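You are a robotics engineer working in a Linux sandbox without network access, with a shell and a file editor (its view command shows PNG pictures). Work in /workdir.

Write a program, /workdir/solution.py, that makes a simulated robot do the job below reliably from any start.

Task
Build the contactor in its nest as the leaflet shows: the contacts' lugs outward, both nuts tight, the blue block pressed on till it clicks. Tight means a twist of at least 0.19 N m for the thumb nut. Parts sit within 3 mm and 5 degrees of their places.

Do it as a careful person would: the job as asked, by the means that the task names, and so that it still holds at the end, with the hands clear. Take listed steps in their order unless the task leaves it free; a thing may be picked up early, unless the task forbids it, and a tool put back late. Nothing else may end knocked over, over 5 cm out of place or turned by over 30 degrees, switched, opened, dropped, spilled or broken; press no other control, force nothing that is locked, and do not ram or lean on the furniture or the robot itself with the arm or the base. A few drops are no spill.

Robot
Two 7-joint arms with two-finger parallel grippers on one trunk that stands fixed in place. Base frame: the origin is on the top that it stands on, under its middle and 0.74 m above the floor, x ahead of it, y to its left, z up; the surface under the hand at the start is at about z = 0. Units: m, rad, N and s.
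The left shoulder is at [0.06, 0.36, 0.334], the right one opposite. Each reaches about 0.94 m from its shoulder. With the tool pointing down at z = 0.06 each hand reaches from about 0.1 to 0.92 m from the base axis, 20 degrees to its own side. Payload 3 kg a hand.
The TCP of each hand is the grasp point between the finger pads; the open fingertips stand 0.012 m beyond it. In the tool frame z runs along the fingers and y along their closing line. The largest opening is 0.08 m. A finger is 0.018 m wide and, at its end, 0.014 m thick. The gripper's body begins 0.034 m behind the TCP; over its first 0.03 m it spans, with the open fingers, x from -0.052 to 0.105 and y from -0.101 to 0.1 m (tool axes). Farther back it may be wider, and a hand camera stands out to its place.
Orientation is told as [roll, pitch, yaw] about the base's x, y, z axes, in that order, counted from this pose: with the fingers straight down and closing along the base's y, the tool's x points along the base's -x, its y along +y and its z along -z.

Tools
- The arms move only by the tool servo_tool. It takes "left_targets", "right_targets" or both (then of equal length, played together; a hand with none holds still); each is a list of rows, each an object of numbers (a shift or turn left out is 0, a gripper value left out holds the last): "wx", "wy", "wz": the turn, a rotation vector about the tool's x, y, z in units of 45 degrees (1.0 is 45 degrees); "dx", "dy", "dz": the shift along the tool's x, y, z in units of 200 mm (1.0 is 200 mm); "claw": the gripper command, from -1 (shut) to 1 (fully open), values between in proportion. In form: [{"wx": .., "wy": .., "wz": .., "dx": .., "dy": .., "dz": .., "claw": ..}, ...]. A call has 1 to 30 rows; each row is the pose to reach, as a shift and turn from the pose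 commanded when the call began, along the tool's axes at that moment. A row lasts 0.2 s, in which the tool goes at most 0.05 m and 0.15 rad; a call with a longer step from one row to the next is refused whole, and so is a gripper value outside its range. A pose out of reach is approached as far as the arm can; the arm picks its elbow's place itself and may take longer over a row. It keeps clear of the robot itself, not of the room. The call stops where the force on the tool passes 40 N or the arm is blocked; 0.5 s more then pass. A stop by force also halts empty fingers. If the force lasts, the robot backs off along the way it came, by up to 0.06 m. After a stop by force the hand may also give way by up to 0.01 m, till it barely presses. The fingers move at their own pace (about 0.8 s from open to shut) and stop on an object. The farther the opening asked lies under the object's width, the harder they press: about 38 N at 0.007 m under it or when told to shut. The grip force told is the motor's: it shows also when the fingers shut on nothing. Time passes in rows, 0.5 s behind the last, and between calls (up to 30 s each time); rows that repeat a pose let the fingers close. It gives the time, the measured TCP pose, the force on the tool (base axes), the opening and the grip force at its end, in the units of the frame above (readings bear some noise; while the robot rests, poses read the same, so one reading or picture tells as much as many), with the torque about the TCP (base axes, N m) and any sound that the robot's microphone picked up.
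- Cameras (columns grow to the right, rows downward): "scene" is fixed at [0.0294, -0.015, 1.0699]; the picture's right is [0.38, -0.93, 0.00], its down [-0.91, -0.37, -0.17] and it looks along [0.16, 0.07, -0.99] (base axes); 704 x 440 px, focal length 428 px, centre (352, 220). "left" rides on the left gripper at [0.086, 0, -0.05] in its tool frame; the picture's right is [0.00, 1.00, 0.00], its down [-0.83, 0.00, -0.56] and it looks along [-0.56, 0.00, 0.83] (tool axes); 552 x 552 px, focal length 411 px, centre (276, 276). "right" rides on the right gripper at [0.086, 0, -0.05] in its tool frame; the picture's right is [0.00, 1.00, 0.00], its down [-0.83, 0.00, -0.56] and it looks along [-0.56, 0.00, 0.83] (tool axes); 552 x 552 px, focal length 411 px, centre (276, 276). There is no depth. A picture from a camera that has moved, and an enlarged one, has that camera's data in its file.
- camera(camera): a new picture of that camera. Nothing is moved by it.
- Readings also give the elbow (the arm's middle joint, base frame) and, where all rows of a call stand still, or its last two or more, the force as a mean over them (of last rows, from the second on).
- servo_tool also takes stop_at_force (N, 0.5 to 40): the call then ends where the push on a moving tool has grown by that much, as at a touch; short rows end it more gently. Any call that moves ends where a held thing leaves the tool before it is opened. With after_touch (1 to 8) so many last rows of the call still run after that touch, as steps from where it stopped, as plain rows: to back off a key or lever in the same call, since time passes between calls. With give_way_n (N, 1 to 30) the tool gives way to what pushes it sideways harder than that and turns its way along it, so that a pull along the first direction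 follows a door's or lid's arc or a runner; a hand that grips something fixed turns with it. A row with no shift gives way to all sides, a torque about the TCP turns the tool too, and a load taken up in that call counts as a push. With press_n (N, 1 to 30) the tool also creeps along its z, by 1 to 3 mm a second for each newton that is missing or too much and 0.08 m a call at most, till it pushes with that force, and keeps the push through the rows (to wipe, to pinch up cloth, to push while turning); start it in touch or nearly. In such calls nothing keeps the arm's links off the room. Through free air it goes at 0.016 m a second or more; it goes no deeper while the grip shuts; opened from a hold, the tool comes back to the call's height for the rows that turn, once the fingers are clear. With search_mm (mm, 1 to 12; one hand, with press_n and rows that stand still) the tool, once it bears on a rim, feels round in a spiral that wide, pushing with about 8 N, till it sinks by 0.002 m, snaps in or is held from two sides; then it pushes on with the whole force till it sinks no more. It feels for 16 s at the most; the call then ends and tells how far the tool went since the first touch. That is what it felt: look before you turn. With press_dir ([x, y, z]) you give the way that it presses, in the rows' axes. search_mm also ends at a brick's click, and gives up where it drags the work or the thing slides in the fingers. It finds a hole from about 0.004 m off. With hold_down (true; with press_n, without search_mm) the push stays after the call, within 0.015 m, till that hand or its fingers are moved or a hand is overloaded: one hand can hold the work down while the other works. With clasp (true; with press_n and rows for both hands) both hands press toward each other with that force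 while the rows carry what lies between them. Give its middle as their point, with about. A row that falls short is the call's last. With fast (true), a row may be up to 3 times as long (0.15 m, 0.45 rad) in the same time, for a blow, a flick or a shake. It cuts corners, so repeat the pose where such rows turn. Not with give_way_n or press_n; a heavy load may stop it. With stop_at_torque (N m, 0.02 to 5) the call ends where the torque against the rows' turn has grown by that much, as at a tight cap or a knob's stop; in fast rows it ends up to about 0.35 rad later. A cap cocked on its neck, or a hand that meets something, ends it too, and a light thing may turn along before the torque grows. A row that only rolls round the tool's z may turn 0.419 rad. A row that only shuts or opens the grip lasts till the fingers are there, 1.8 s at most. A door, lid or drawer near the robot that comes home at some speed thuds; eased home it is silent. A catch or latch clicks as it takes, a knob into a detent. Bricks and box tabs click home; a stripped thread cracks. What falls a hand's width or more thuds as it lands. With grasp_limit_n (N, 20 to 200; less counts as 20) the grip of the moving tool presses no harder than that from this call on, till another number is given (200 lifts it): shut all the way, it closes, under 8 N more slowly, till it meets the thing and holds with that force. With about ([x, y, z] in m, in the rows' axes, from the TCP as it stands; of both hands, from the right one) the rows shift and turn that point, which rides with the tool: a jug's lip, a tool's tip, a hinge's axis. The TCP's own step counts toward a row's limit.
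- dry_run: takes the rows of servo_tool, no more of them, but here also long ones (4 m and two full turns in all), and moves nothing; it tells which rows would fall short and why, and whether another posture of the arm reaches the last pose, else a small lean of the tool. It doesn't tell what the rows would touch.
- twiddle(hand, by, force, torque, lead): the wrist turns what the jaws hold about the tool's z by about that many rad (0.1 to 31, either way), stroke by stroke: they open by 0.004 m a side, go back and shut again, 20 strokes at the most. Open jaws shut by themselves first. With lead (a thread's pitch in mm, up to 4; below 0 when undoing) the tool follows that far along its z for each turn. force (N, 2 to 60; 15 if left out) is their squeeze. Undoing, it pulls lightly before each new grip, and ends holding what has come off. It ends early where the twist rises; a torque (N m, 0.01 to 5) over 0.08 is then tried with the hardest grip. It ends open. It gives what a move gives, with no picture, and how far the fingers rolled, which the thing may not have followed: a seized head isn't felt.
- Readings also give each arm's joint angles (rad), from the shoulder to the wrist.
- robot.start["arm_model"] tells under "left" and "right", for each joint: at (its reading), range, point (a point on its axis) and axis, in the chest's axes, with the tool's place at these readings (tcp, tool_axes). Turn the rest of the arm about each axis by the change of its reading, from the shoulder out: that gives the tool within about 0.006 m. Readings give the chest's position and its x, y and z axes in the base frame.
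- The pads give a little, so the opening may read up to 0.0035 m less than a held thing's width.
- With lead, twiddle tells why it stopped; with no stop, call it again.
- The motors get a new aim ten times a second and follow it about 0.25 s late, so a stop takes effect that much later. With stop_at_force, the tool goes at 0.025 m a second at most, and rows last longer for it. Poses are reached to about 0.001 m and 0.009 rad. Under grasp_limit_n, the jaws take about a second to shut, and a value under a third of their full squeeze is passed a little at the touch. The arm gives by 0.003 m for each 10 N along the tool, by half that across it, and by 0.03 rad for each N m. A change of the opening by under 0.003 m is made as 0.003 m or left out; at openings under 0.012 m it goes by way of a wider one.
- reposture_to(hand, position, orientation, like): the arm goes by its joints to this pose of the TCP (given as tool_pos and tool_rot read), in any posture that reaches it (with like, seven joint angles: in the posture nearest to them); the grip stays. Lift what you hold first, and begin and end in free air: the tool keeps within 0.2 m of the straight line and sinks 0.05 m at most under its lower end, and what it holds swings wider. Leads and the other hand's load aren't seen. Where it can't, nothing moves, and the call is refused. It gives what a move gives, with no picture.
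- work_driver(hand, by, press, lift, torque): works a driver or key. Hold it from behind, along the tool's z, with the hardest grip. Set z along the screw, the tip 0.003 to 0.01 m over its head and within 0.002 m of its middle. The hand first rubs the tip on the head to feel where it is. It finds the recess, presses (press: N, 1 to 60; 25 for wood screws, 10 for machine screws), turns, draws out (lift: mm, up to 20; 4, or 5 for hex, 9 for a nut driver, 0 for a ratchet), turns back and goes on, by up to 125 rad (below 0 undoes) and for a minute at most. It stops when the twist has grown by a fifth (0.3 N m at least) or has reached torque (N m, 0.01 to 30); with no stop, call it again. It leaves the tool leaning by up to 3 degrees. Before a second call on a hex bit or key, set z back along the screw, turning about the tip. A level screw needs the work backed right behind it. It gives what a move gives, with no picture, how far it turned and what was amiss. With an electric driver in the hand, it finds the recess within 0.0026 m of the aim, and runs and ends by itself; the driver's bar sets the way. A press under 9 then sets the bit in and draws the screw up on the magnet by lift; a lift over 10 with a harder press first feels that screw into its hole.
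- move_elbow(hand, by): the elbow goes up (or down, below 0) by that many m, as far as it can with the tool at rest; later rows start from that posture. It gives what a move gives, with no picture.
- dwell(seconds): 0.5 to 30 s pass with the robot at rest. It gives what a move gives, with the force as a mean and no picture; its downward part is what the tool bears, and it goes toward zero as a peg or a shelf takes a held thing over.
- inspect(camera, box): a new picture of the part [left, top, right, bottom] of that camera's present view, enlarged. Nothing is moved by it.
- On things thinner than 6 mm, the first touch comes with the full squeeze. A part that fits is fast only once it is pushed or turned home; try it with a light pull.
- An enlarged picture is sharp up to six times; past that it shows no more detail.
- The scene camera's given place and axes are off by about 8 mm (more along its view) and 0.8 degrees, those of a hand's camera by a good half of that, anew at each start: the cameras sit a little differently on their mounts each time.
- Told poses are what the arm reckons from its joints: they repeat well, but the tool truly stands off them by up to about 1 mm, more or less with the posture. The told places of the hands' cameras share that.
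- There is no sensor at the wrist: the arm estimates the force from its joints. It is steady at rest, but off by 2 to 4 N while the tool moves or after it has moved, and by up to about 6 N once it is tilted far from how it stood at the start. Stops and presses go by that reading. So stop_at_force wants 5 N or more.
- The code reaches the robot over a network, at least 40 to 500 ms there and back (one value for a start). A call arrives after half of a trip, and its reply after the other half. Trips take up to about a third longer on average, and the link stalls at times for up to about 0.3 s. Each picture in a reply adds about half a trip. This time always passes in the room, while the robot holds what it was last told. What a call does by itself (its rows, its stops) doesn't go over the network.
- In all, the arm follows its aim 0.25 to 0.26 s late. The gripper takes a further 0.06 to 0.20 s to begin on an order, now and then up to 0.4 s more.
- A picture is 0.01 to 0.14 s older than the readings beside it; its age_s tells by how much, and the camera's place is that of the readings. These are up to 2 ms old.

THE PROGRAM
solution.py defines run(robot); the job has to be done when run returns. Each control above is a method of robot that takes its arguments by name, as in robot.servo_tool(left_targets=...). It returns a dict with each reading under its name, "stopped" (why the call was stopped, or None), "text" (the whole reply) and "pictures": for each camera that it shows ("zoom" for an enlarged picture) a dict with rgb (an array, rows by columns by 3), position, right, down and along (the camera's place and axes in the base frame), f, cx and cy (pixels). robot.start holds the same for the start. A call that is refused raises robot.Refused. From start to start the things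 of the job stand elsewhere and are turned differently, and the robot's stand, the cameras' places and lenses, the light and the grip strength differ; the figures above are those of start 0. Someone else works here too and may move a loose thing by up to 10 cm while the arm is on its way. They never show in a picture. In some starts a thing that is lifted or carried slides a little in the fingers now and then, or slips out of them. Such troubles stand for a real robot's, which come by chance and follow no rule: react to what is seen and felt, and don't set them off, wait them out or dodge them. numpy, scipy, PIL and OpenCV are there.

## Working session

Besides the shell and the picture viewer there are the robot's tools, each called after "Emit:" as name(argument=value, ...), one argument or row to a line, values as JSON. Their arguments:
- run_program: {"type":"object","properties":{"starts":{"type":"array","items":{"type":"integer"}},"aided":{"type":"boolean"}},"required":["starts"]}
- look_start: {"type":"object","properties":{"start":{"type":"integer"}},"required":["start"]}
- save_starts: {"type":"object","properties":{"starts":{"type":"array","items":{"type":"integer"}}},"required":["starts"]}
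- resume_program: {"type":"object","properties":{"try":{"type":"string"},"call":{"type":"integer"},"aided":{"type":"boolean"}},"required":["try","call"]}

Start 0 reads:
time: 0.0
left_tool_pos: [0.5811, 0.3613, 0.3586]
left_tool_rot: [0.0, 0.0, 0.0]
left_wrist_force: [0.0, 0.0, 0.0]
left_ft_torque: [0.0, 0.0, 0.0]
left_opening: 0.08
left_grasp_force: 0.1
left_joint angles: [0.017, -0.098, -0.019, 2.115, -0.002, 1.126, 0.0]
left_elbow: [0.111, 0.3611, 0.6571]
right_tool_pos: [0.5231, -0.1719, 0.2759]
right_tool_rot: [0.0, 0.0, 0.0]
right_wrist_force: [0.0, 0.0, 0.0]
right_ft_torque: [0.0, 0.0, 0.0]
right_opening: 0.08
right_grasp_force: 0.0
right_joint angles: [0.093, -0.077, 0.291, 2.311, 0.028, 0.906, 0.365]
right_elbow: [0.1121, -0.3309, 0.655]
chest position: [0.0001, -0.0001, 0.334]
chest axes: [[1.0, -0.0002, 0.0], [0.0002, 1.0, 0.0], [0.0, 0.0, 1.0]]
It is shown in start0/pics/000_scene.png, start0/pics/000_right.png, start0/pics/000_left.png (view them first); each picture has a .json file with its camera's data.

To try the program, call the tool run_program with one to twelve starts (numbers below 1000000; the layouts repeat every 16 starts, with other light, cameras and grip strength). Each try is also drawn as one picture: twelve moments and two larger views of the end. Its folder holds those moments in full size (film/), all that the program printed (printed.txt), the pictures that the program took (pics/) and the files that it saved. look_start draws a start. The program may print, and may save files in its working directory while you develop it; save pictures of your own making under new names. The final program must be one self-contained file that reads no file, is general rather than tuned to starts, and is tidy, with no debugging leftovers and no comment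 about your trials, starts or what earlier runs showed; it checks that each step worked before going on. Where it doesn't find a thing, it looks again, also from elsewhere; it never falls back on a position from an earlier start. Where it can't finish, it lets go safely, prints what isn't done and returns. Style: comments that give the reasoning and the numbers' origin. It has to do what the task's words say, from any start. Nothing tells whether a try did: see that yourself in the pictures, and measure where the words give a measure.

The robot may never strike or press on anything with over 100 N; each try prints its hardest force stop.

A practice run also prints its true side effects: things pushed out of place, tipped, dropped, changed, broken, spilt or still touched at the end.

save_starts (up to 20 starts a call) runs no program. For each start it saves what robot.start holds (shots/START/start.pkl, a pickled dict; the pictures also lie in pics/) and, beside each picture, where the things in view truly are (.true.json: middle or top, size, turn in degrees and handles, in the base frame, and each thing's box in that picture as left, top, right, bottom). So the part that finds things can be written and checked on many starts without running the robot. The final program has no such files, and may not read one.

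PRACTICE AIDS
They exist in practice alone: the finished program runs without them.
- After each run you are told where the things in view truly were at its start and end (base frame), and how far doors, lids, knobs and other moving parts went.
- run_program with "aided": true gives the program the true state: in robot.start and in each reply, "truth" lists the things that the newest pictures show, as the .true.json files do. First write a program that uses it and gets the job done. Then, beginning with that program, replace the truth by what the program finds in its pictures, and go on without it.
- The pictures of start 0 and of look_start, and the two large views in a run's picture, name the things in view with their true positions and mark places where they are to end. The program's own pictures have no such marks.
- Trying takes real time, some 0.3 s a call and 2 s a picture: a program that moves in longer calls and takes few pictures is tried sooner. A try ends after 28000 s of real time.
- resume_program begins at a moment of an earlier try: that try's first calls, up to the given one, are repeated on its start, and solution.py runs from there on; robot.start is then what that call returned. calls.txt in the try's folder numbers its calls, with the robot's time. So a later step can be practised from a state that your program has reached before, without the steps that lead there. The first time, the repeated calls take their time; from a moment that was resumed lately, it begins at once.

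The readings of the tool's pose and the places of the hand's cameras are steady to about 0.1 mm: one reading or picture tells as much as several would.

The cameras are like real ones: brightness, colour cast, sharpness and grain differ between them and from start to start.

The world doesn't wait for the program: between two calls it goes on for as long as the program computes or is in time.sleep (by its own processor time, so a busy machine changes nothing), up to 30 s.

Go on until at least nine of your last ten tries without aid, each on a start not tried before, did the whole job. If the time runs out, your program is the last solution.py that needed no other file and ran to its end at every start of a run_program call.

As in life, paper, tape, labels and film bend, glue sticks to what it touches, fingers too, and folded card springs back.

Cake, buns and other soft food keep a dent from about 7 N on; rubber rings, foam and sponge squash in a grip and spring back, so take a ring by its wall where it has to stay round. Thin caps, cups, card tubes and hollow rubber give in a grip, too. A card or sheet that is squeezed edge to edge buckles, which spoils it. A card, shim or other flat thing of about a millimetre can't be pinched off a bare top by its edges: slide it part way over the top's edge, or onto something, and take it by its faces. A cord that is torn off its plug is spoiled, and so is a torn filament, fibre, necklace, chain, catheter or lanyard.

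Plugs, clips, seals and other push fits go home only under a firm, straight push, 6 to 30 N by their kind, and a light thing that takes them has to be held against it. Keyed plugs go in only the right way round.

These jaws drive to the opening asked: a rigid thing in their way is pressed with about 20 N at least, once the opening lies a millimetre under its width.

```bash
cd /workdir; ls -laR . | head -50; cat start0/pics/*.json; nproc; free -g; python3 -V
```

```text
.:
total 16
drwxr-xr-x  4 agent agent 4096 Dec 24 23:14 .
drwxr-xr-x 22 root  root  4096 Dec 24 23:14 ..
drwxr-xr-x  2 agent agent 4096 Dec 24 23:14 pics
drwxr-xr-x  3 agent agent 4096 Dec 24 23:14 start0

./pics:
total 8
drwxr-xr-x 2 agent agent 4096 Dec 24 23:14 .
drwxr-xr-x 4 agent agent 4096 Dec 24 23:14 ..

./start0:
total 12
drwxr-xr-x 3 agent agent 4096 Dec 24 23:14 .
drwxr-xr-x 4 agent agent 4096 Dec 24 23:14 ..
drwxr-xr-x 2 agent agent 4096 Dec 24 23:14 pics

./start0/pics:
total 1144
drwxr-xr-x 2 agent agent   4096 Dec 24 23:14 .
drwxr-xr-x 3 agent agent   4096 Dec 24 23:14 ..
-rw-r--r-- 1 agent agent    195 Jan  1  1970 000_left.json
-rw-r--r-- 1 agent agent 298211 Jan  1  1970 000_left.png
-rw-r--r-- 1 agent agent    196 Jan  1  1970 000_right.json
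-rw-r--r-- 1 agent agent 424654 Jan  1  1970 000_right.png
-rw-r--r-- 1 agent agent    194 Jan  1  1970 000_scene.json
-rw-r--r-- 1 agent agent 424869 Jan  1  1970 000_scene.png
{"position": [0.4952, 0.3632, 0.4087], "right": [0.0017, 1.0, 0.0016], "down": [0.8263, -0.0023, 0.5633], "along": [0.5633, 0.0004, -0.8263], "f": 411.3, "cx": 276.0, "cy": 276.0, "age_s": 0.052}{"position": [0.4381, -0.1719, 0.3276], "right": [0.0011, 1.0, 0.0011], "down": [0.8264, -0.0016, 0.5631], "along": [0.5631, 0.0004, -0.8264], "f": 411.3, "cx": 276.0, "cy": 276.0, "age_s": 0.023}{"position": [0.0294, -0.015, 1.0699], "right": [0.38, -0.925, 0.0], "down": [-0.9112, -0.3743, -0.1719], "along": [0.159, 0.0653, -0.9851], "f": 428.4, "cx": 352.0, "cy": 220.0, "age_s": 0.082}2
               total        used        free      shared  buff/cache   available
Mem:               3           0           3           0           0           3
Swap:              0           0           0
Python 3.13.15
```

View /workdir/start0/pics/000_scene.png

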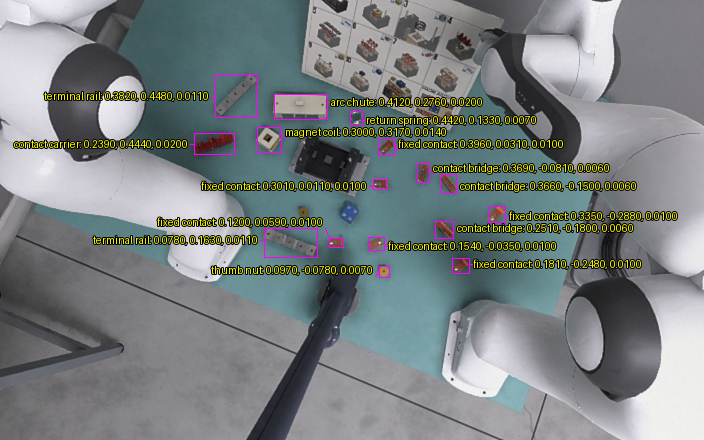

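View /workdir/start0/pics/000_right.png

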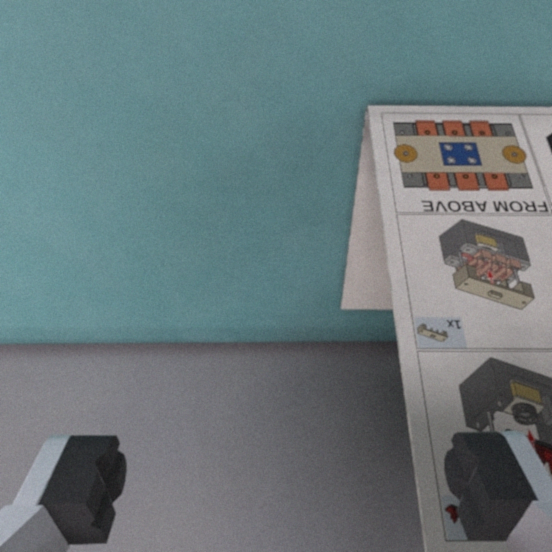

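View /workdir/start0/pics/000_left.png

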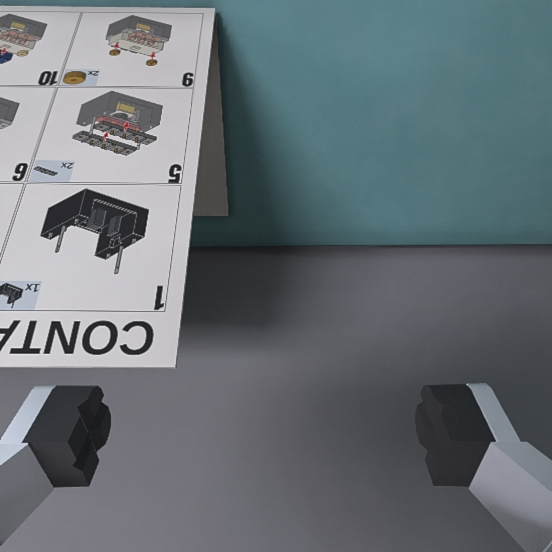

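Emit:
save_starts(
  starts=[0,1,2,3,4,5,6,7,8,9,10,11,12,13,14,15],
)

```text
shots/0: start.pkl, pics/000_scene.true.json, pics/000_right.true.json, pics/000_left.true.json
shots/1: start.pkl, pics/000_scene.true.json, pics/000_right.true.json, pics/000_left.true.json
shots/2: start.pkl, pics/000_scene.true.json, pics/000_right.true.json, pics/000_left.true.json
shots/3: start.pkl, pics/000_scene.true.json, pics/000_right.true.json, pics/000_left.true.json
shots/4: start.pkl, pics/000_scene.true.json, pics/000_right.true.json, pics/000_left.true.json
shots/5: start.pkl, pics/000_scene.true.json, pics/000_right.true.json, pics/000_left.true.json
shots/6: start.pkl, pics/000_scene.true.json, pics/000_right.true.json, pics/000_left.true.json
shots/7: start.pkl, pics/000_scene.true.json, pics/000_right.true.json, pics/000_left.true.json
shots/8: start.pkl, pics/000_scene.true.json, pics/000_right.true.json, pics/000_left.true.json
shots/9: start.pkl, pics/000_scene.true.json, pics/000_right.true.json, pics/000_left.true.json
shots/10: start.pkl, pics/000_scene.true.json, pics/000_right.true.json, pics/000_left.true.json
shots/11: start.pkl, pics/000_scene.true.json, pics/000_right.true.json, pics/000_left.true.json
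shots/12: start.pkl, pics/000_scene.true.json, pics/000_right.true.json, pics/000_left.true.json
shots/13: start.pkl, pics/000_scene.true.json, pics/000_right.true.json, pics/000_left.true.json
shots/14: start.pkl, pics/000_scene.true.json, pics/000_right.true.json, pics/000_left.true.json
shots/15: start.pkl, pics/000_scene.true.json, pics/000_right.true.json, pics/000_left.true.json
```

Emit:
look_start(
  start=1,
)

```text
time: 0.0
left_tool_pos: [0.5711, 0.0644, 0.3322]
left_tool_rot: [0.0, 0.0, 0.0]
left_wrist_force: [0.0, 0.0, 0.0]
left_ft_torque: [0.0, 0.0, 0.0]
left_opening: 0.08
left_grasp_force: 0.2
left_joint angles: [0.452, 0.127, 0.075, 1.906, -0.01, 1.107, 0.531]
left_elbow: [0.1669, 0.301, 0.6372]
right_tool_pos: [0.5644, -0.3452, 0.2703]
right_tool_rot: [0.0, 0.0, 0.0]
right_wrist_force: [0.0, 0.0, 0.0]
right_ft_torque: [0.0, 0.0, 0.0]
right_opening: 0.08
right_grasp_force: 0.0
right_joint angles: [0.028, -0.052, 0.002, 2.302, 0.0, 0.894, 0.03]
right_elbow: [0.1261, -0.3582, 0.654]
chest position: [0.0001, 0.0, 0.3341]
chest axes: [[1.0, 0.0, 0.0], [0.0, 1.0, 0.0], [0.0, 0.0, 1.0]]
pictures: runs/002_start1/pics/000_scene.png, runs/002_start1/pics/000_right.png, runs/002_start1/pics/000_left.png
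```

```bash
cd /workdir; cat shots/0/pics/000_scene.true.json; echo; cat shots/0/pics/000_right.true.json; echo; python3 -c "
import pickle
d=pickle.load(open('shots/0/start.pkl','rb'))
for k,v in d.items():
    if k!='pictures': print(k, repr(v))
print({k:list(v.keys()) for k,v in d['pictures'].items()})
"; pip list 2>/dev/null
```

```text
{"time_s": 0.0, "things": [{"name": "magnet coil", "centre": [0.3, 0.317, 0.014], "size": [0.042, 0.042, 0.028], "yaw": -12.0, "tilt": 0, "foot_top_z": [0.0, 0.028], "box": [257, 127, 281, 152]}, {"name": "return spring", "centre": [0.442, 0.133, 0.007], "size": [0.032, 0.031, 0.014], "yaw": -48.0, "tilt": 0, "foot_top_z": [0.0, 0.014], "box": [350, 111, 362, 124]}, {"name": "contact carrier", "centre": [0.239, 0.444, 0.02], "size": [0.1, 0.02, 0.04], "yaw": 132.0, "tilt": 0, "foot_top_z": [0.0, 0.04], "box": [194, 133, 234, 154]}, {"name": "contact bridge", "centre": [0.369, -0.081, 0.006], "size": [0.016, 0.046, 0.011], "yaw": 96.0, "tilt": 0, "foot_top_z": [0.0, 0.011], "box": [417, 163, 429, 182]}, {"name": "contact bridge", "centre": [0.366, -0.15, 0.006], "size": [0.016, 0.046, 0.011], "yaw": -35.0, "tilt": 0, "foot_top_z": [0.0, 0.011], "box": [440, 174, 456, 193]}, {"name": "contact bridge", "centre": [0.251, -0.18, 0.006], "size": [0.016, 0.046, 0.011], "yaw": 157.0, "tilt": 0, "foot_top_z": [0.0, 0.011], "box": [435, 221, 453, 238]}, {"name": "terminal rail", "centre": [0.078, 0.163, 0.011], "size": [0.132, 0.026, 0.022], "yaw": 91.0, "tilt": 0, "foot_top_z": [0.0, 0.022], "box": [264, 228, 317, 257]}, {"name": "fixed contact", "centre": [0.12, 0.059, 0.01], "size": [0.021, 0.034, 0.019], "yaw": 20.0, "tilt": 0, "foot_top_z": [0.0, 0.019], "box": [329, 238, 343, 247]}, {"name": "fixed contact", "centre": [0.181, -0.248, 0.01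], "size": [0.021, 0.034, 0.019], "yaw": 59.0, "tilt": 0, "foot_top_z": [0.0, 0.019], "box": [452, 258, 469, 273]}, {"name": "fixed contact", "centre": [0.154, -0.035, 0.01], "size": [0.021, 0.034, 0.019], "yaw": -130.0, "tilt": 0, "foot_top_z": [0.0, 0.019], "box": [368, 237, 384, 250]}, {"name": "terminal rail", "centre": [0.382, 0.448, 0.011], "size": [0.132, 0.026, 0.022], "yaw": 160.0, "tilt": 0, "foot_top_z": [0.0, 0.022], "box": [215, 74, 257, 117]}, {"name": "fixed contact", "centre": [0.396, 0.031, 0.01], "size": [0.021, 0.034, 0.019], "yaw": 64.0, "tilt": 0, "foot_top_z": [0.0, 0.019], "box": [378, 139, 394, 155]}, {"name": "fixed contact", "centre": [0.301, 0.011, 0.01], "size": [0.021, 0.034, 0.019], "yaw": 18.0, "tilt": 0, "foot_top_z": [0.0, 0.019], "box": [373, 179, 387, 189]}, {"name": "fixed contact", "centre": [0.335, -0.288, 0.01], "size": [0.021, 0.034, 0.019], "yaw": 68.0, "tilt": 0, "foot_top_z": [0.0, 0.019], "box": [488, 206, 505, 222]}, {"name": "arc chute", "centre": [0.412, 0.276, 0.02], "size": [0.132, 0.05, 0.039], "yaw": 110.0, "tilt": 0, "foot_top_z": [0.0, 0.039], "box": [274, 94, 327, 119]}, {"name": "thumb nut", "centre": [0.097, -0.078, 0.007], "size": [0.025, 0.024, 0.014], "yaw": -80.0, "tilt": 0, "foot_top_z": [0.0, 0.014], "box": [379, 266, 389, 277]}]}
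{"time_s": 0.0, "things": [{"name": "magnet coil", "centre": [0.3, 0.317, 0.014], "size": [0.042, 0.042, 0.028], "yaw": -12.0, "tilt": 0, "foot_top_z": [0.0, 0.028]}, {"name": "return spring", "centre": [0.442, 0.133, 0.007], "size": [0.032, 0.031, 0.014], "yaw": -48.0, "tilt": 0, "foot_top_z": [0.0, 0.014]}, {"name": "contact carrier", "centre": [0.239, 0.444, 0.02], "size": [0.1, 0.02, 0.04], "yaw": 132.0, "tilt": 0, "foot_top_z": [0.0, 0.04]}, {"name": "contact bridge", "centre": [0.369, -0.081, 0.006], "size": [0.016, 0.046, 0.011], "yaw": 96.0, "tilt": 0, "foot_top_z": [0.0, 0.011]}, {"name": "contact bridge", "centre": [0.366, -0.15, 0.006], "size": [0.016, 0.046, 0.011], "yaw": -35.0, "tilt": 0, "foot_top_z": [0.0, 0.011]}, {"name": "contact bridge", "centre": [0.251, -0.18, 0.006], "size": [0.016, 0.046, 0.011], "yaw": 157.0, "tilt": 0, "foot_top_z": [0.0, 0.011]}, {"name": "terminal rail", "centre": [0.078, 0.163, 0.011], "size": [0.132, 0.026, 0.022], "yaw": 91.0, "tilt": 0, "foot_top_z": [0.0, 0.022]}, {"name": "fixed contact", "centre": [0.12, 0.059, 0.01], "size": [0.021, 0.034, 0.019], "yaw": 20.0, "tilt": 0, "foot_top_z": [0.0, 0.019]}, {"name": "fixed contact", "centre": [0.181, -0.248, 0.01], "size": [0.021, 0.034, 0.019], "yaw": 59.0, "tilt": 0, "foot_top_z": [0.0, 0.019]}, {"name": "fixed contact", "centre": [0.154, -0.035, 0.01], "size": [0.021, 0.034, 0.019], "yaw": -130.0, "tilt": 0, "foot_top_z": [0.0, 0.019]}, {"name": "terminal rail", "centre": [0.382, 0.448, 0.011], "size": [0.132, 0.026, 0.022], "yaw": 160.0, "tilt": 0, "foot_top_z": [0.0, 0.022]}, {"name": "fixed contact", "centre": [0.396, 0.031, 0.01], "size": [0.021, 0.034, 0.019], "yaw": 64.0, "tilt": 0, "foot_top_z": [0.0, 0.019]}, {"name": "fixed contact", "centre": [0.301, 0.011, 0.01],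 "size": [0.021, 0.034, 0.019], "yaw": 18.0, "tilt": 0, "foot_top_z": [0.0, 0.019]}, {"name": "fixed contact", "centre": [0.335, -0.288, 0.01], "size": [0.021, 0.034, 0.019], "yaw": 68.0, "tilt": 0, "foot_top_z": [0.0, 0.019]}, {"name": "arc chute", "centre": [0.412, 0.276, 0.02], "size": [0.132, 0.05, 0.039], "yaw": 110.0, "tilt": 0, "foot_top_z": [0.0, 0.039]}, {"name": "thumb nut", "centre": [0.097, -0.078, 0.007], "size": [0.025, 0.024, 0.014], "yaw": -80.0, "tilt": 0, "foot_top_z": [0.0, 0.014]}]}
stopped None
text 'time: 0.0\nleft_tool_pos: [0.5811, 0.3613, 0.3586]\nleft_tool_rot: [0.0, 0.0, 0.0]\nleft_wrist_force: [0.0, 0.0, 0.0]\nleft_ft_torque: [0.0, 0.0, 0.0]\nleft_opening: 0.08\nleft_grasp_force: 0.1\nleft_joint angles: [0.017, -0.098, -0.019, 2.115, -0.002, 1.126, 0.0]\nleft_elbow: [0.111, 0.3611, 0.6571]\nright_tool_pos: [0.5231, -0.1719, 0.2759]\nright_tool_rot: [0.0, 0.0, 0.0]\nright_wrist_force: [0.0, 0.0, 0.0]\nright_ft_torque: [0.0, 0.0, 0.0]\nright_opening: 0.08\nright_grasp_force: 0.0\nright_joint angles: [0.093, -0.077, 0.291, 2.311, 0.028, 0.906, 0.365]\nright_elbow: [0.1121, -0.3309, 0.655]\nchest position: [0.0001, -0.0001, 0.334]\nchest axes: [[1.0, -0.0002, 0.0], [0.0002, 1.0, 0.0], [0.0, 0.0, 1.0]]'
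time 0.0
left_tool_pos [0.5811, 0.3613, 0.3586]
left_tool_rot [0.0, 0.0, 0.0]
left_wrist_force [0.0, 0.0, 0.0]
left_ft_torque [0.0, 0.0, 0.0]
left_opening 0.08
left_grasp_force 0.1
left_joint angles [0.017, -0.098, -0.019, 2.115, -0.002, 1.126, 0.0]
left_elbow [0.111, 0.3611, 0.6571]
right_tool_pos [0.5231, -0.1719, 0.2759]
right_tool_rot [0.0, 0.0, 0.0]
right_wrist_force [0.0, 0.0, 0.0]
right_ft_torque [0.0, 0.0, 0.0]
right_opening 0.08
right_grasp_force 0.0
right_joint angles [0.093, -0.077, 0.291, 2.311, 0.028, 0.906, 0.365]
right_elbow [0.1121, -0.3309, 0.655]
chest position [0.0001, -0.0001, 0.334]
chest axes [[1.0, -0.0002, 0.0], [0.0002, 1.0, 0.0], [0.0, 0.0, 1.0]]
arm_model {'left': {'at': [0.0178, -0.09844, -0.01972, 2.11482, -0.00244, 1.12504, -0.00087], 'range': [[-2.86234, 2.86234], [-1.72788, 1.72788], [-2.86234, 2.86234], [0.10472, 3.03687], [-2.86234, 2.86234], [-0.57596, 3.12414], [-3.64774, 2.07694]], 'point': [[0.06, 0.36, 0.0], [0.06, 0.36, 0.0], [0.0289, 0.3606, 0.3145], [0.111, 0.3607, 0.3226], [0.4931, 0.3612, 0.2315], [0.4931, 0.3612, 0.2315], [0.5811, 0.3613, 0.1246]], 'axis': [[0.0, 0.0, -1.0], [0.0178, 0.9998, 0.0], [0.0983, -0.0018, -0.9952], [-0.0018, 1.0, -0.0019], [-0.9023, -0.0008, 0.431], [-0.0007, 1.0, 0.0002], [-0.0001, -0.0002, 1.0]], 'slides': [False, False, False, False, False, False, False], 'tcp': [0.5811, 0.3613, 0.0246], 'tool_axes': [[-1.0, 0.0001, -0.0001], [0.0001, 1.0, 0.0002], [0.0001, 0.0002, -1.0]]}, 'right': {'at': [0.0918, -0.07714, 0.29147, 2.31012, 0.02775, 0.90565, 0.3653], 'range': [[-2.86234, 2.86234], [-1.72788, 1.72788], [-2.86234, 2.86234], [0.10472, 3.03687], [-2.86234, 2.86234], [-0.57596, 3.12414], [-3.64774, 2.07694]], 'point': [[0.06, -0.36, 0.0], [0.06, -0.36, 0.0], [0.0358, -0.3622, 0.3151], [0.112, -0.3314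, 0.3212], [0.441, -0.2032, 0.149], [0.441, -0.2032, 0.149], [0.5232, -0.1718, 0.042]], 'axis': [[0.0, 0.0, 1.0], [-0.0917, 0.9958, 0.0], [-0.0767, -0.0071, 0.997], [-0.3731, 0.9275, -0.0221], [0.7349, 0.2809, -0.6173], [-0.3573, 0.934, -0.0004], [0.0001, -0.0004, -1.0]], 'slides': [False, False, False, False, False, False, False], 'tcp': [0.5232, -0.1718, -0.058], 'tool_axes': [[-1.0, -0.0001, -0.0001], [-0.0001, 1.0, -0.0004], [0.0001, -0.0004, -1.0]]}}
{'scene': ['position', 'right', 'down', 'along', 'f', 'cx', 'cy', 'age_s', 'rgb'], 'right': ['position', 'right', 'down', 'along', 'f', 'cx', 'cy', 'age_s', 'rgb'], 'left': ['position', 'right', 'down', 'along', 'f', 'cx', 'cy', 'age_s', 'rgb']}
```

View /workdir/runs/002_start1/pics/000_scene.png

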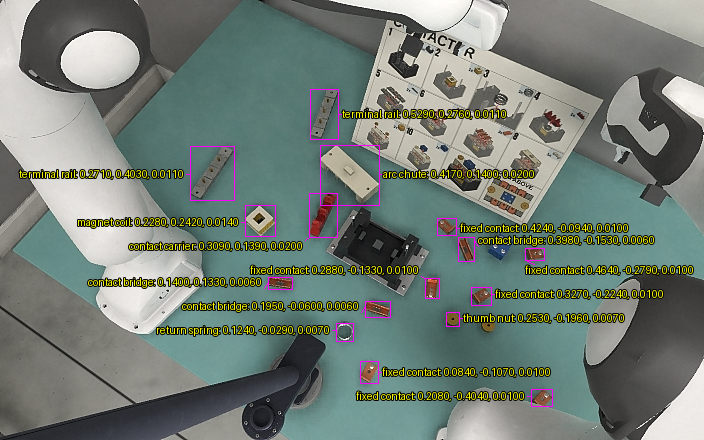

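```bash
cd /workdir; mkdir -p dev view; cat > dev/mont.py <<'E'
import pickle, numpy as np, json
from PIL import Image
for g in range(4):
    ims=[]
    for s in range(4*g,4*g+4):
        d=pickle.load(open(f'shots/{s}/start.pkl','rb'))
        ims.append(d['pictures']['scene']['rgb'])
        p=d['pictures']['scene']
        print(s,np.round(p['position'],3),np.round(p['along'],2),p['f'],d['left_tool_pos'],d['right_tool_pos'],d['left_tool_rot'],d['right_tool_rot'],d['chest position'], d['pictures']['left']['f'],d['pictures']['right']['f'])
    Image.fromarray(np.vstack([np.hstack(ims[:2]),np.hstack(ims[2:])])).save(f'view/m{g}.png')
for s in range(16):
    t=json.load(open(f'shots/{s}/pics/000_scene.true.json'))['things']
    c=np.array([x['centre'] for x in t]); print(s,len(t),c.min(0),c.max(0), sorted(set(x['name'] for x in t)))
E
python3 dev/mont.py; python3 -c "import cv2,scipy,numpy;print(cv2.__version__,scipy.__version__,numpy.__version__)"; python3 -c "import torch" ; python3 -c "import sklearn"; which gcc g++ cc
```

```text
0 [ 0.029 -0.015  1.07 ] [ 0.16  0.07 -0.99] 428.4 [0.5811, 0.3613, 0.3586] [0.5231, -0.1719, 0.2759] [0.0, 0.0, 0.0] [0.0, 0.0, 0.0] [0.0001, -0.0001, 0.334] 411.3 411.3
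1 [-0.04  -0.145  1.02 ] [ 0.35  0.21 -0.91] 518.5 [0.5711, 0.0644, 0.3322] [0.5644, -0.3452, 0.2703] [0.0, 0.0, 0.0] [0.0, 0.0, 0.0] [0.0001, 0.0, 0.3341] 411.3 411.3
2 [-0.011 -0.036  1.066] [ 0.22  0.04 -0.98] 502.2 [0.5988, 0.1912, 0.303] [0.5783, -0.3116, 0.2835] [0.0, 0.0, 0.0] [0.0, 0.0, 0.0] [0.0001, -0.0, 0.334] 411.3 411.3
3 [0.086 0.087 1.045] [ 0.2  -0.13 -0.97] 569.4 [0.6102, 0.1043, 0.3128] [0.4441, -0.2857, 0.2652] [-0.002, 0.0, 0.0] [0.0, 0.0, 0.0] [-0.0001, -0.0001, 0.3338] 411.3 411.3
4 [ 0.064 -0.046  1.08 ] [ 0.15  0.09 -0.98] 552.8 [0.5766, 0.0944, 0.2718] [0.5324, -0.2867, 0.2634] [0.0, 0.0, 0.0] [0.0, 0.0, 0.0] [0.0002, -0.0001, 0.3339] 411.3 411.3
5 [ 0.015 -0.074  1.125] [ 0.24 -0.04 -0.97] 563.8 [0.5645, -0.0923, 0.3197] [0.1926, -0.7586, 0.3602] [0.0, 0.0, 0.0] [0.0, 0.0, 0.0] [0.0001, -0.0, 0.3341] 411.3 411.3
6 [ 0.015 -0.129  1.132] [ 0.16  0.19 -0.97] 567.8 [0.5612, 0.0998, 0.3254] [0.444, -0.3746, 0.2668] [0.0, 0.0, 0.0] [0.0, 0.0, 0.0] [-0.0002, -0.0002, 0.3339] 411.3 411.3
7 [0.051 0.052 1.067] [ 0.27 -0.07 -0.96] 506.2 [0.6155, 0.2417, 0.3419] [0.5899, -0.2949, 0.345] [0.0, 0.0, 0.0] [0.0, 0.0, 0.0] [-0.0, -0.0, 0.3339] 411.3 411.3
8 [-0.069 -0.136  1.175] [ 0.24  0.1  -0.97] 488.7 [0.631, 0.1919, 0.3406] [0.6945, -0.36, 0.2407] [0.0, 0.0, -0.001] [0.0, 0.0, 0.0] [-0.0001, -0.0, 0.3338] 411.3 411.3
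9 [ 0.064 -0.937  0.466] [ 0.34  0.85 -0.4 ] 533.0 [0.666, -0.001, 0.2874] [0.4001, -0.5372, 0.3172] [0.0, 0.0, 0.0] [0.0, 0.0, 0.0] [-0.0, -0.0002, 0.3342] 411.3 411.3
10 [0.102 0.772 0.531] [ 0.31 -0.81 -0.5 ] 475.9 [0.6508, 0.007, 0.3214] [0.5187, -0.4528, 0.3164] [0.0, 0.0, 0.0] [0.0, 0.0, 0.0] [0.0, -0.0001, 0.3339] 411.3 411.3
11 [-0.069  0.036  1.049] [ 0.33 -0.06 -0.94] 556.5 [0.4843, 0.0306, 0.3359] [0.4642, -0.3433, 0.3234] [0.0, 0.0, 0.0] [0.0, 0.002, -0.002] [0.0001, 0.0001, 0.3341] 411.3 411.3
12 [0.069 0.178 1.084] [ 0.16 -0.1  -0.98] 511.1 [0.4898, 0.4849, 0.323] [0.6639, -0.0525, 0.3254] [-0.002, 0.0, 0.002] [-0.002, 0.0, 0.0] [-0.0001, 0.0001, 0.3341] 411.3 411.3
13 [ 0.046 -0.082  1.13 ] [ 0.12 -0.02 -0.99] 454.3 [0.5566, -0.062, 0.3509] [0.4193, -0.4557, 0.2972] [0.0, 0.0, 0.0] [0.0, 0.0, 0.0] [0.0, 0.0001, 0.334] 411.3 411.3
14 [ 0.028 -0.011  1.104] [ 0.22  0.1  -0.97] 535.3 [0.5663, 0.3456, 0.298] [0.574, -0.1038, 0.3507] [0.0, 0.002, 0.0] [0.0, 0.0, 0.0] [0.0001, -0.0001, 0.334] 411.3 411.3
15 [-0.074 -0.309  0.982] [ 0.35  0.37 -0.86] 470.3 [0.5639, 0.2245, 0.3238] [0.5994, -0.2534, 0.3366] [0.0, 0.0, 0.0] [0.001, 0.0, 0.0] [-0.0001, -0.0001, 0.3341] 411.3 411.3
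0 16 [ 0.078 -0.288  0.006] [0.442 0.448 0.02 ] ['arc chute', 'contact bridge', 'contact carrier', 'fixed contact', 'magnet coil', 'return spring', 'terminal rail', 'thumb nut']
1 16 [ 0.084 -0.404  0.006] [0.529 0.403 0.02 ] ['arc chute', 'contact bridge', 'contact carrier', 'fixed contact', 'magnet coil', 'return spring', 'terminal rail', 'thumb nut']
2 16 [ 0.108 -0.377  0.006] [0.523 0.334 0.02 ] ['arc chute', 'contact bridge', 'contact carrier', 'fixed contact', 'magnet coil', 'return spring', 'terminal rail', 'thumb nut']
3 16 [ 0.119 -0.448  0.006] [0.516 0.267 0.02 ] ['arc chute', 'contact bridge', 'contact carrier', 'fixed contact', 'magnet coil', 'return spring', 'terminal rail', 'thumb nut']
4 16 [ 0.055 -0.314  0.006] [0.474 0.421 0.02 ] ['arc chute', 'contact bridge', 'contact carrier', 'fixed contact', 'magnet coil', 'return spring', 'terminal rail', 'thumb nut']
5 16 [ 0.106 -0.66   0.006] [0.419 0.227 0.02 ] ['arc chute', 'contact bridge', 'contact carrier', 'fixed contact', 'magnet coil', 'return spring', 'terminal rail', 'thumb nut']
6 16 [ 0.027 -0.343  0.006] [0.471 0.352 0.02 ] ['arc chute', 'contact bridge', 'contact carrier', 'fixed contact', 'magnet coil', 'return spring', 'terminal rail', 'thumb nut']
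7 16 [ 0.138 -0.352  0.006] [0.507 0.394 0.02 ] ['arc chute', 'contact bridge', 'contact carrier', 'fixed contact', 'magnet coil', 'return spring', 'terminal rail', 'thumb nut']
8 16 [ 0.074 -0.358  0.006] [0.493 0.454 0.02 ] ['arc chute', 'contact bridge', 'contact carrier', 'fixed contact', 'magnet coil', 'return spring', 'terminal rail', 'thumb nut']
9 16 [ 0.13  -0.439  0.006] [0.457 0.329 0.02 ] ['arc chute', 'auxiliary block', 'contact bridge', 'contact carrier', 'fixed contact', 'magnet coil', 'return spring', 'terminal rail', 'thumb nut']
10 16 [ 0.144 -0.409  0.006] [0.445 0.29  0.02 ] ['arc chute', 'auxiliary block', 'contact bridge', 'contact carrier', 'fixed contact', 'magnet coil', 'return spring', 'terminal rail', 'thumb nut']
11 16 [ 0.076 -0.448  0.006] [0.476 0.334 0.02 ] ['arc chute', 'contact bridge', 'contact carrier', 'fixed contact', 'magnet coil', 'return spring', 'terminal rail', 'thumb nut']
12 16 [ 0.01  -0.16   0.006] [0.461 0.523 0.02 ] ['arc chute', 'contact bridge', 'contact carrier', 'fixed contact', 'magnet coil', 'return spring', 'terminal rail', 'thumb nut']
13 16 [ 0.097 -0.435  0.006] [0.45  0.297 0.02 ] ['arc chute', 'contact bridge', 'contact carrier', 'fixed contact', 'magnet coil', 'return spring', 'terminal rail', 'thumb nut']
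14 16 [ 0.116 -0.281  0.006] [0.45  0.483 0.02 ] ['arc chute', 'contact bridge', 'contact carrier', 'fixed contact', 'magnet coil', 'return spring', 'terminal rail', 'thumb nut']
15 16 [ 0.114 -0.306  0.006] [0.506 0.529 0.02 ] ['arc chute', 'contact bridge', 'contact carrier', 'fixed contact', 'magnet coil', 'return spring', 'terminal rail', 'thumb nut']
4.12.0 1.16.1 2.3.5Traceback (most recent call last):
  File "<string>", line 1, in <module>
    import torch
ModuleNotFoundError: No module named 'torch'
Traceback (most recent call last):
  File "<string>", line 1, in <module>
    import sklearn
ModuleNotFoundError: No module named 'sklearn'
which: no gcc in (/usr/local/sbin:/usr/local/bin:/usr/sbin:/usr/bin:/sbin:/bin)
which: no g++ in (/usr/local/sbin:/usr/local/bin:/usr/sbin:/usr/bin:/sbin:/bin)
which: no cc in (/usr/local/sbin:/usr/local/bin:/usr/sbin:/usr/bin:/sbin:/bin)
```

View /workdir/view/m0.png

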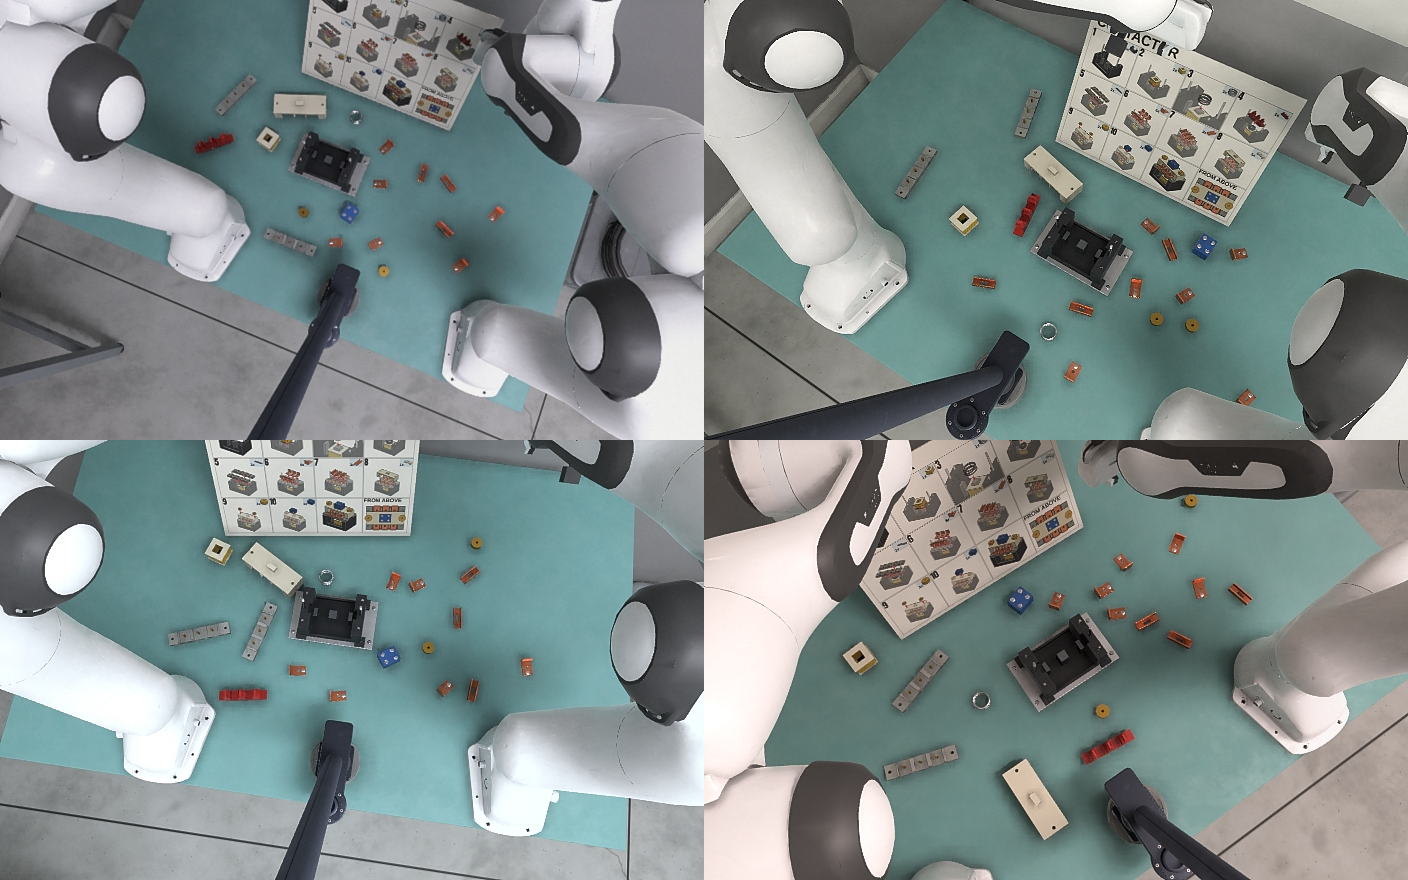

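View /workdir/view/m1.png

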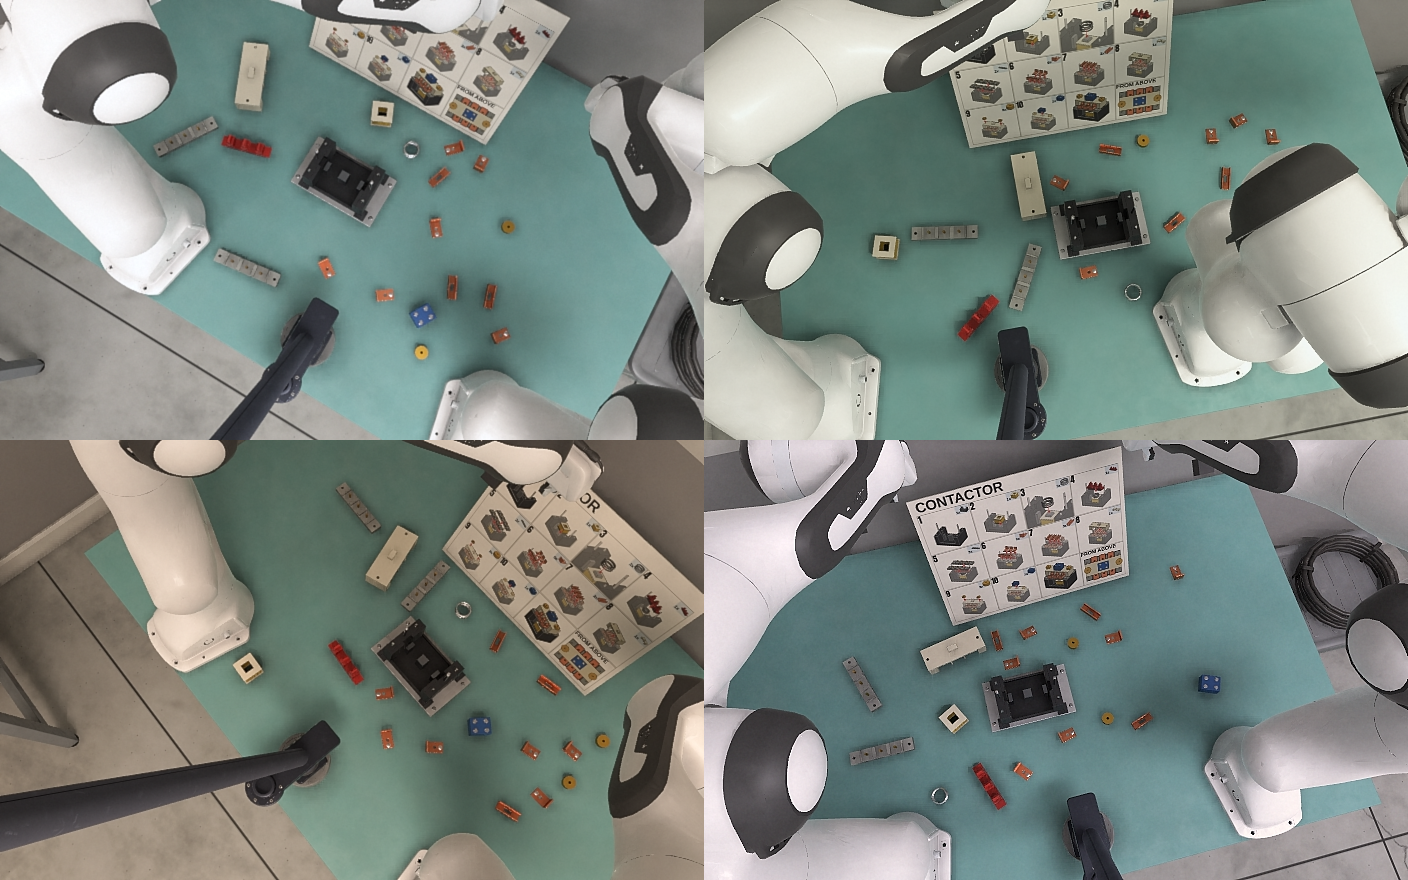

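View /workdir/view/m2.png

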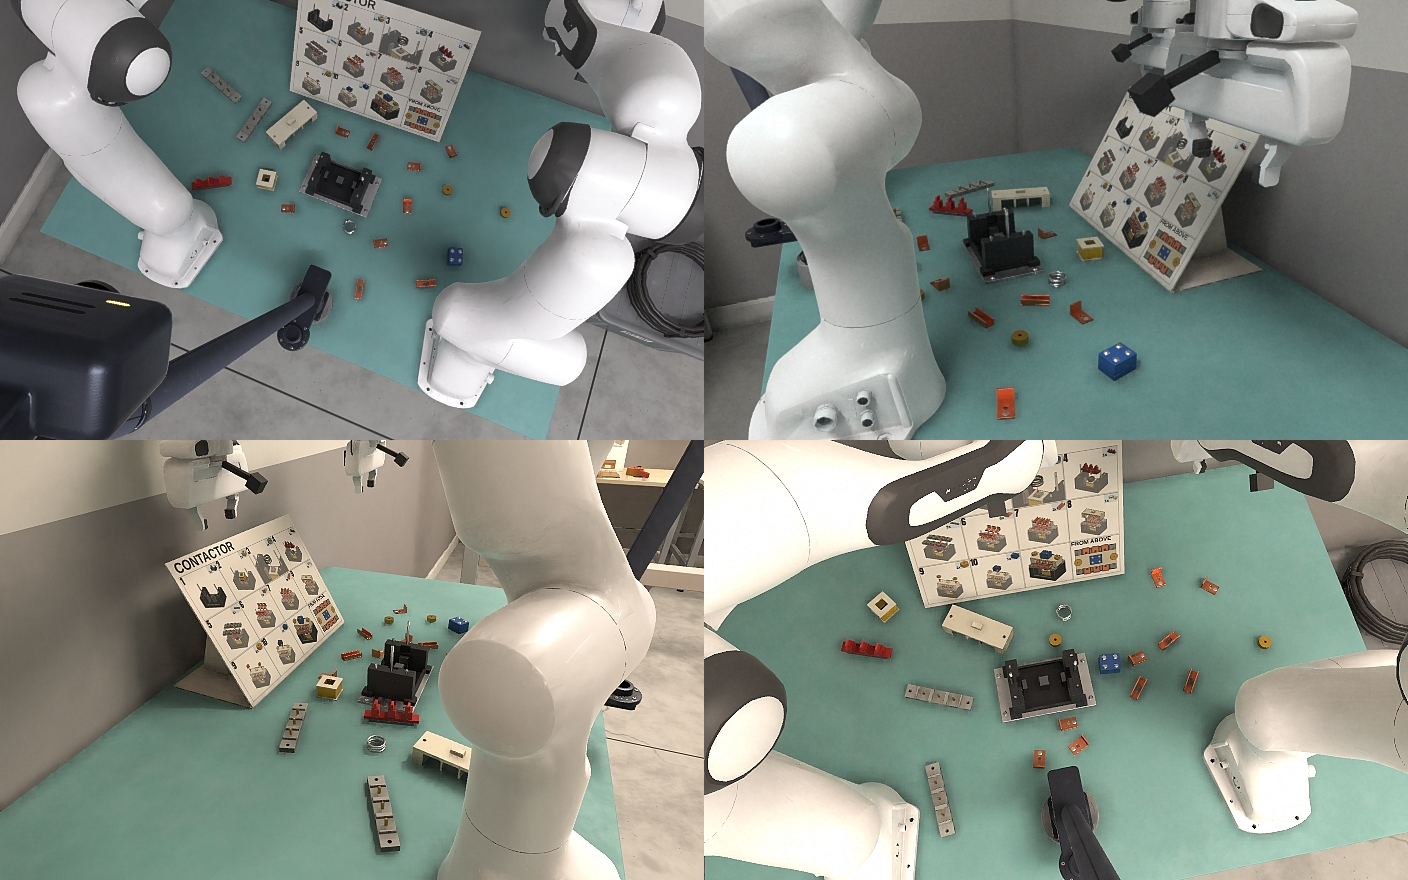

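View /workdir/view/m3.png

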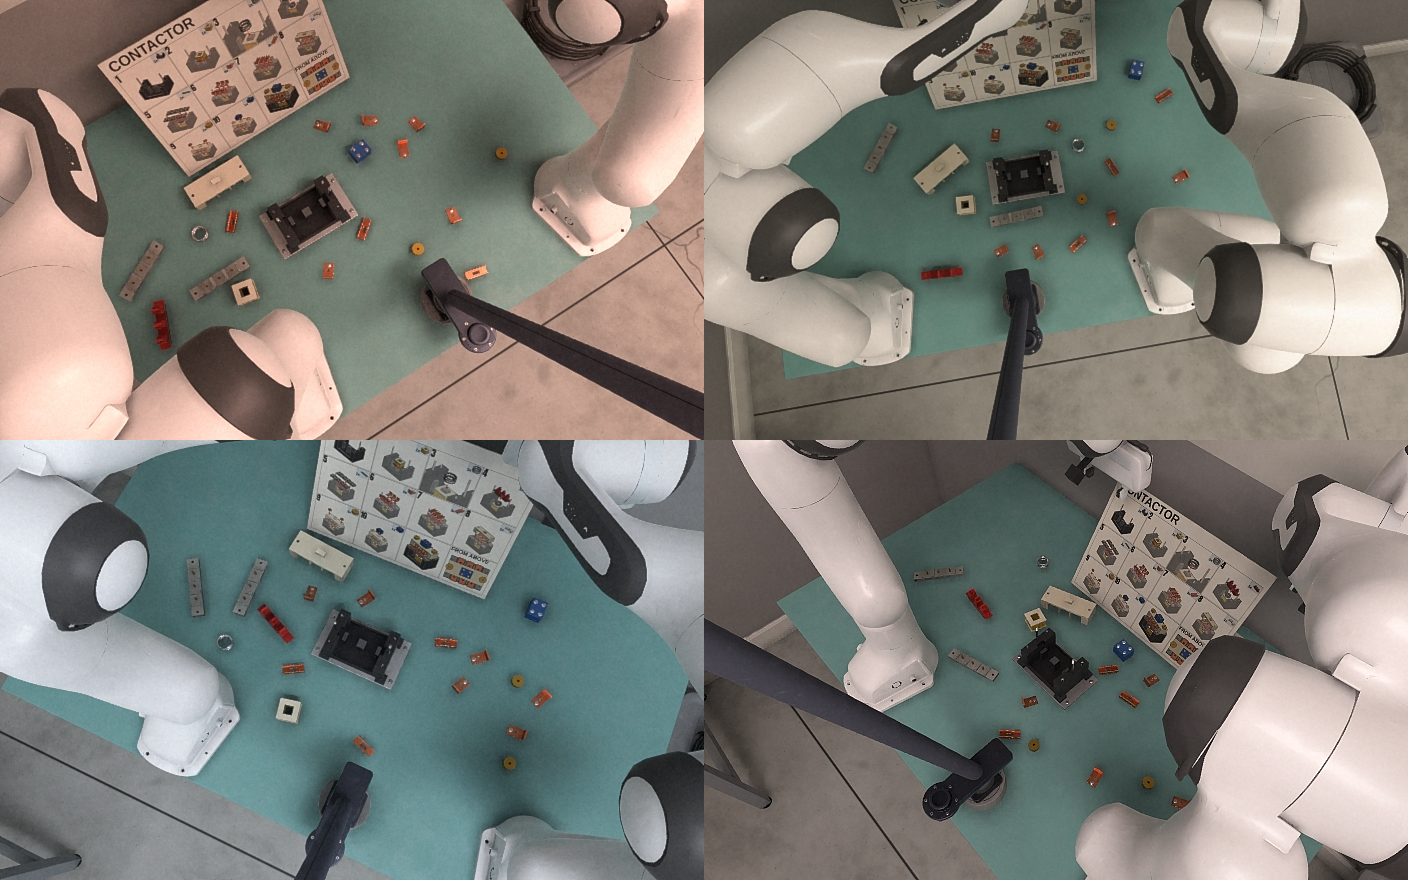

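```bash
cd /workdir; cat > solution.py <<'E'
import numpy as np, time, os
from PIL import Image
def run(robot):
    print(os.getcwd())
    print([a for a in dir(robot) if not a.startswith('_')])
    print(robot.start.get('truth'))
    # leaflet panels
    for i,b in enumerate([(200,0,440,190),(205,50,305,150),(260,35,360,135),(330,15,430,115),(225,100,325,200),(280,85,380,185),(340,70,440,170)]):
        t=time.time()
        r=robot.inspect(camera='scene',box=list(b))
        print(time.time()-t, r['text'], {k:(v['rgb'].shape,v['f'],v['cx'],v['cy']) for k,v in r['pictures'].items()})
    t=time.time()
    r=robot.servo_tool(left_targets=[{'dz':-0.1}])
    print(time.time()-t, r['text'], list(r.keys()), list(r['pictures']))
    t=time.time()
    r=robot.dry_run(left_targets=[{'dz':-0.1},{'dx':3.0}])
    print(time.time()-t, r['text'], list(r.keys()), list(r['pictures']))
    r=robot.camera(camera='left')
    print(time.time()-t, r['text'], list(r.keys()), list(r['pictures']))
E
```

```text
(no output)
```

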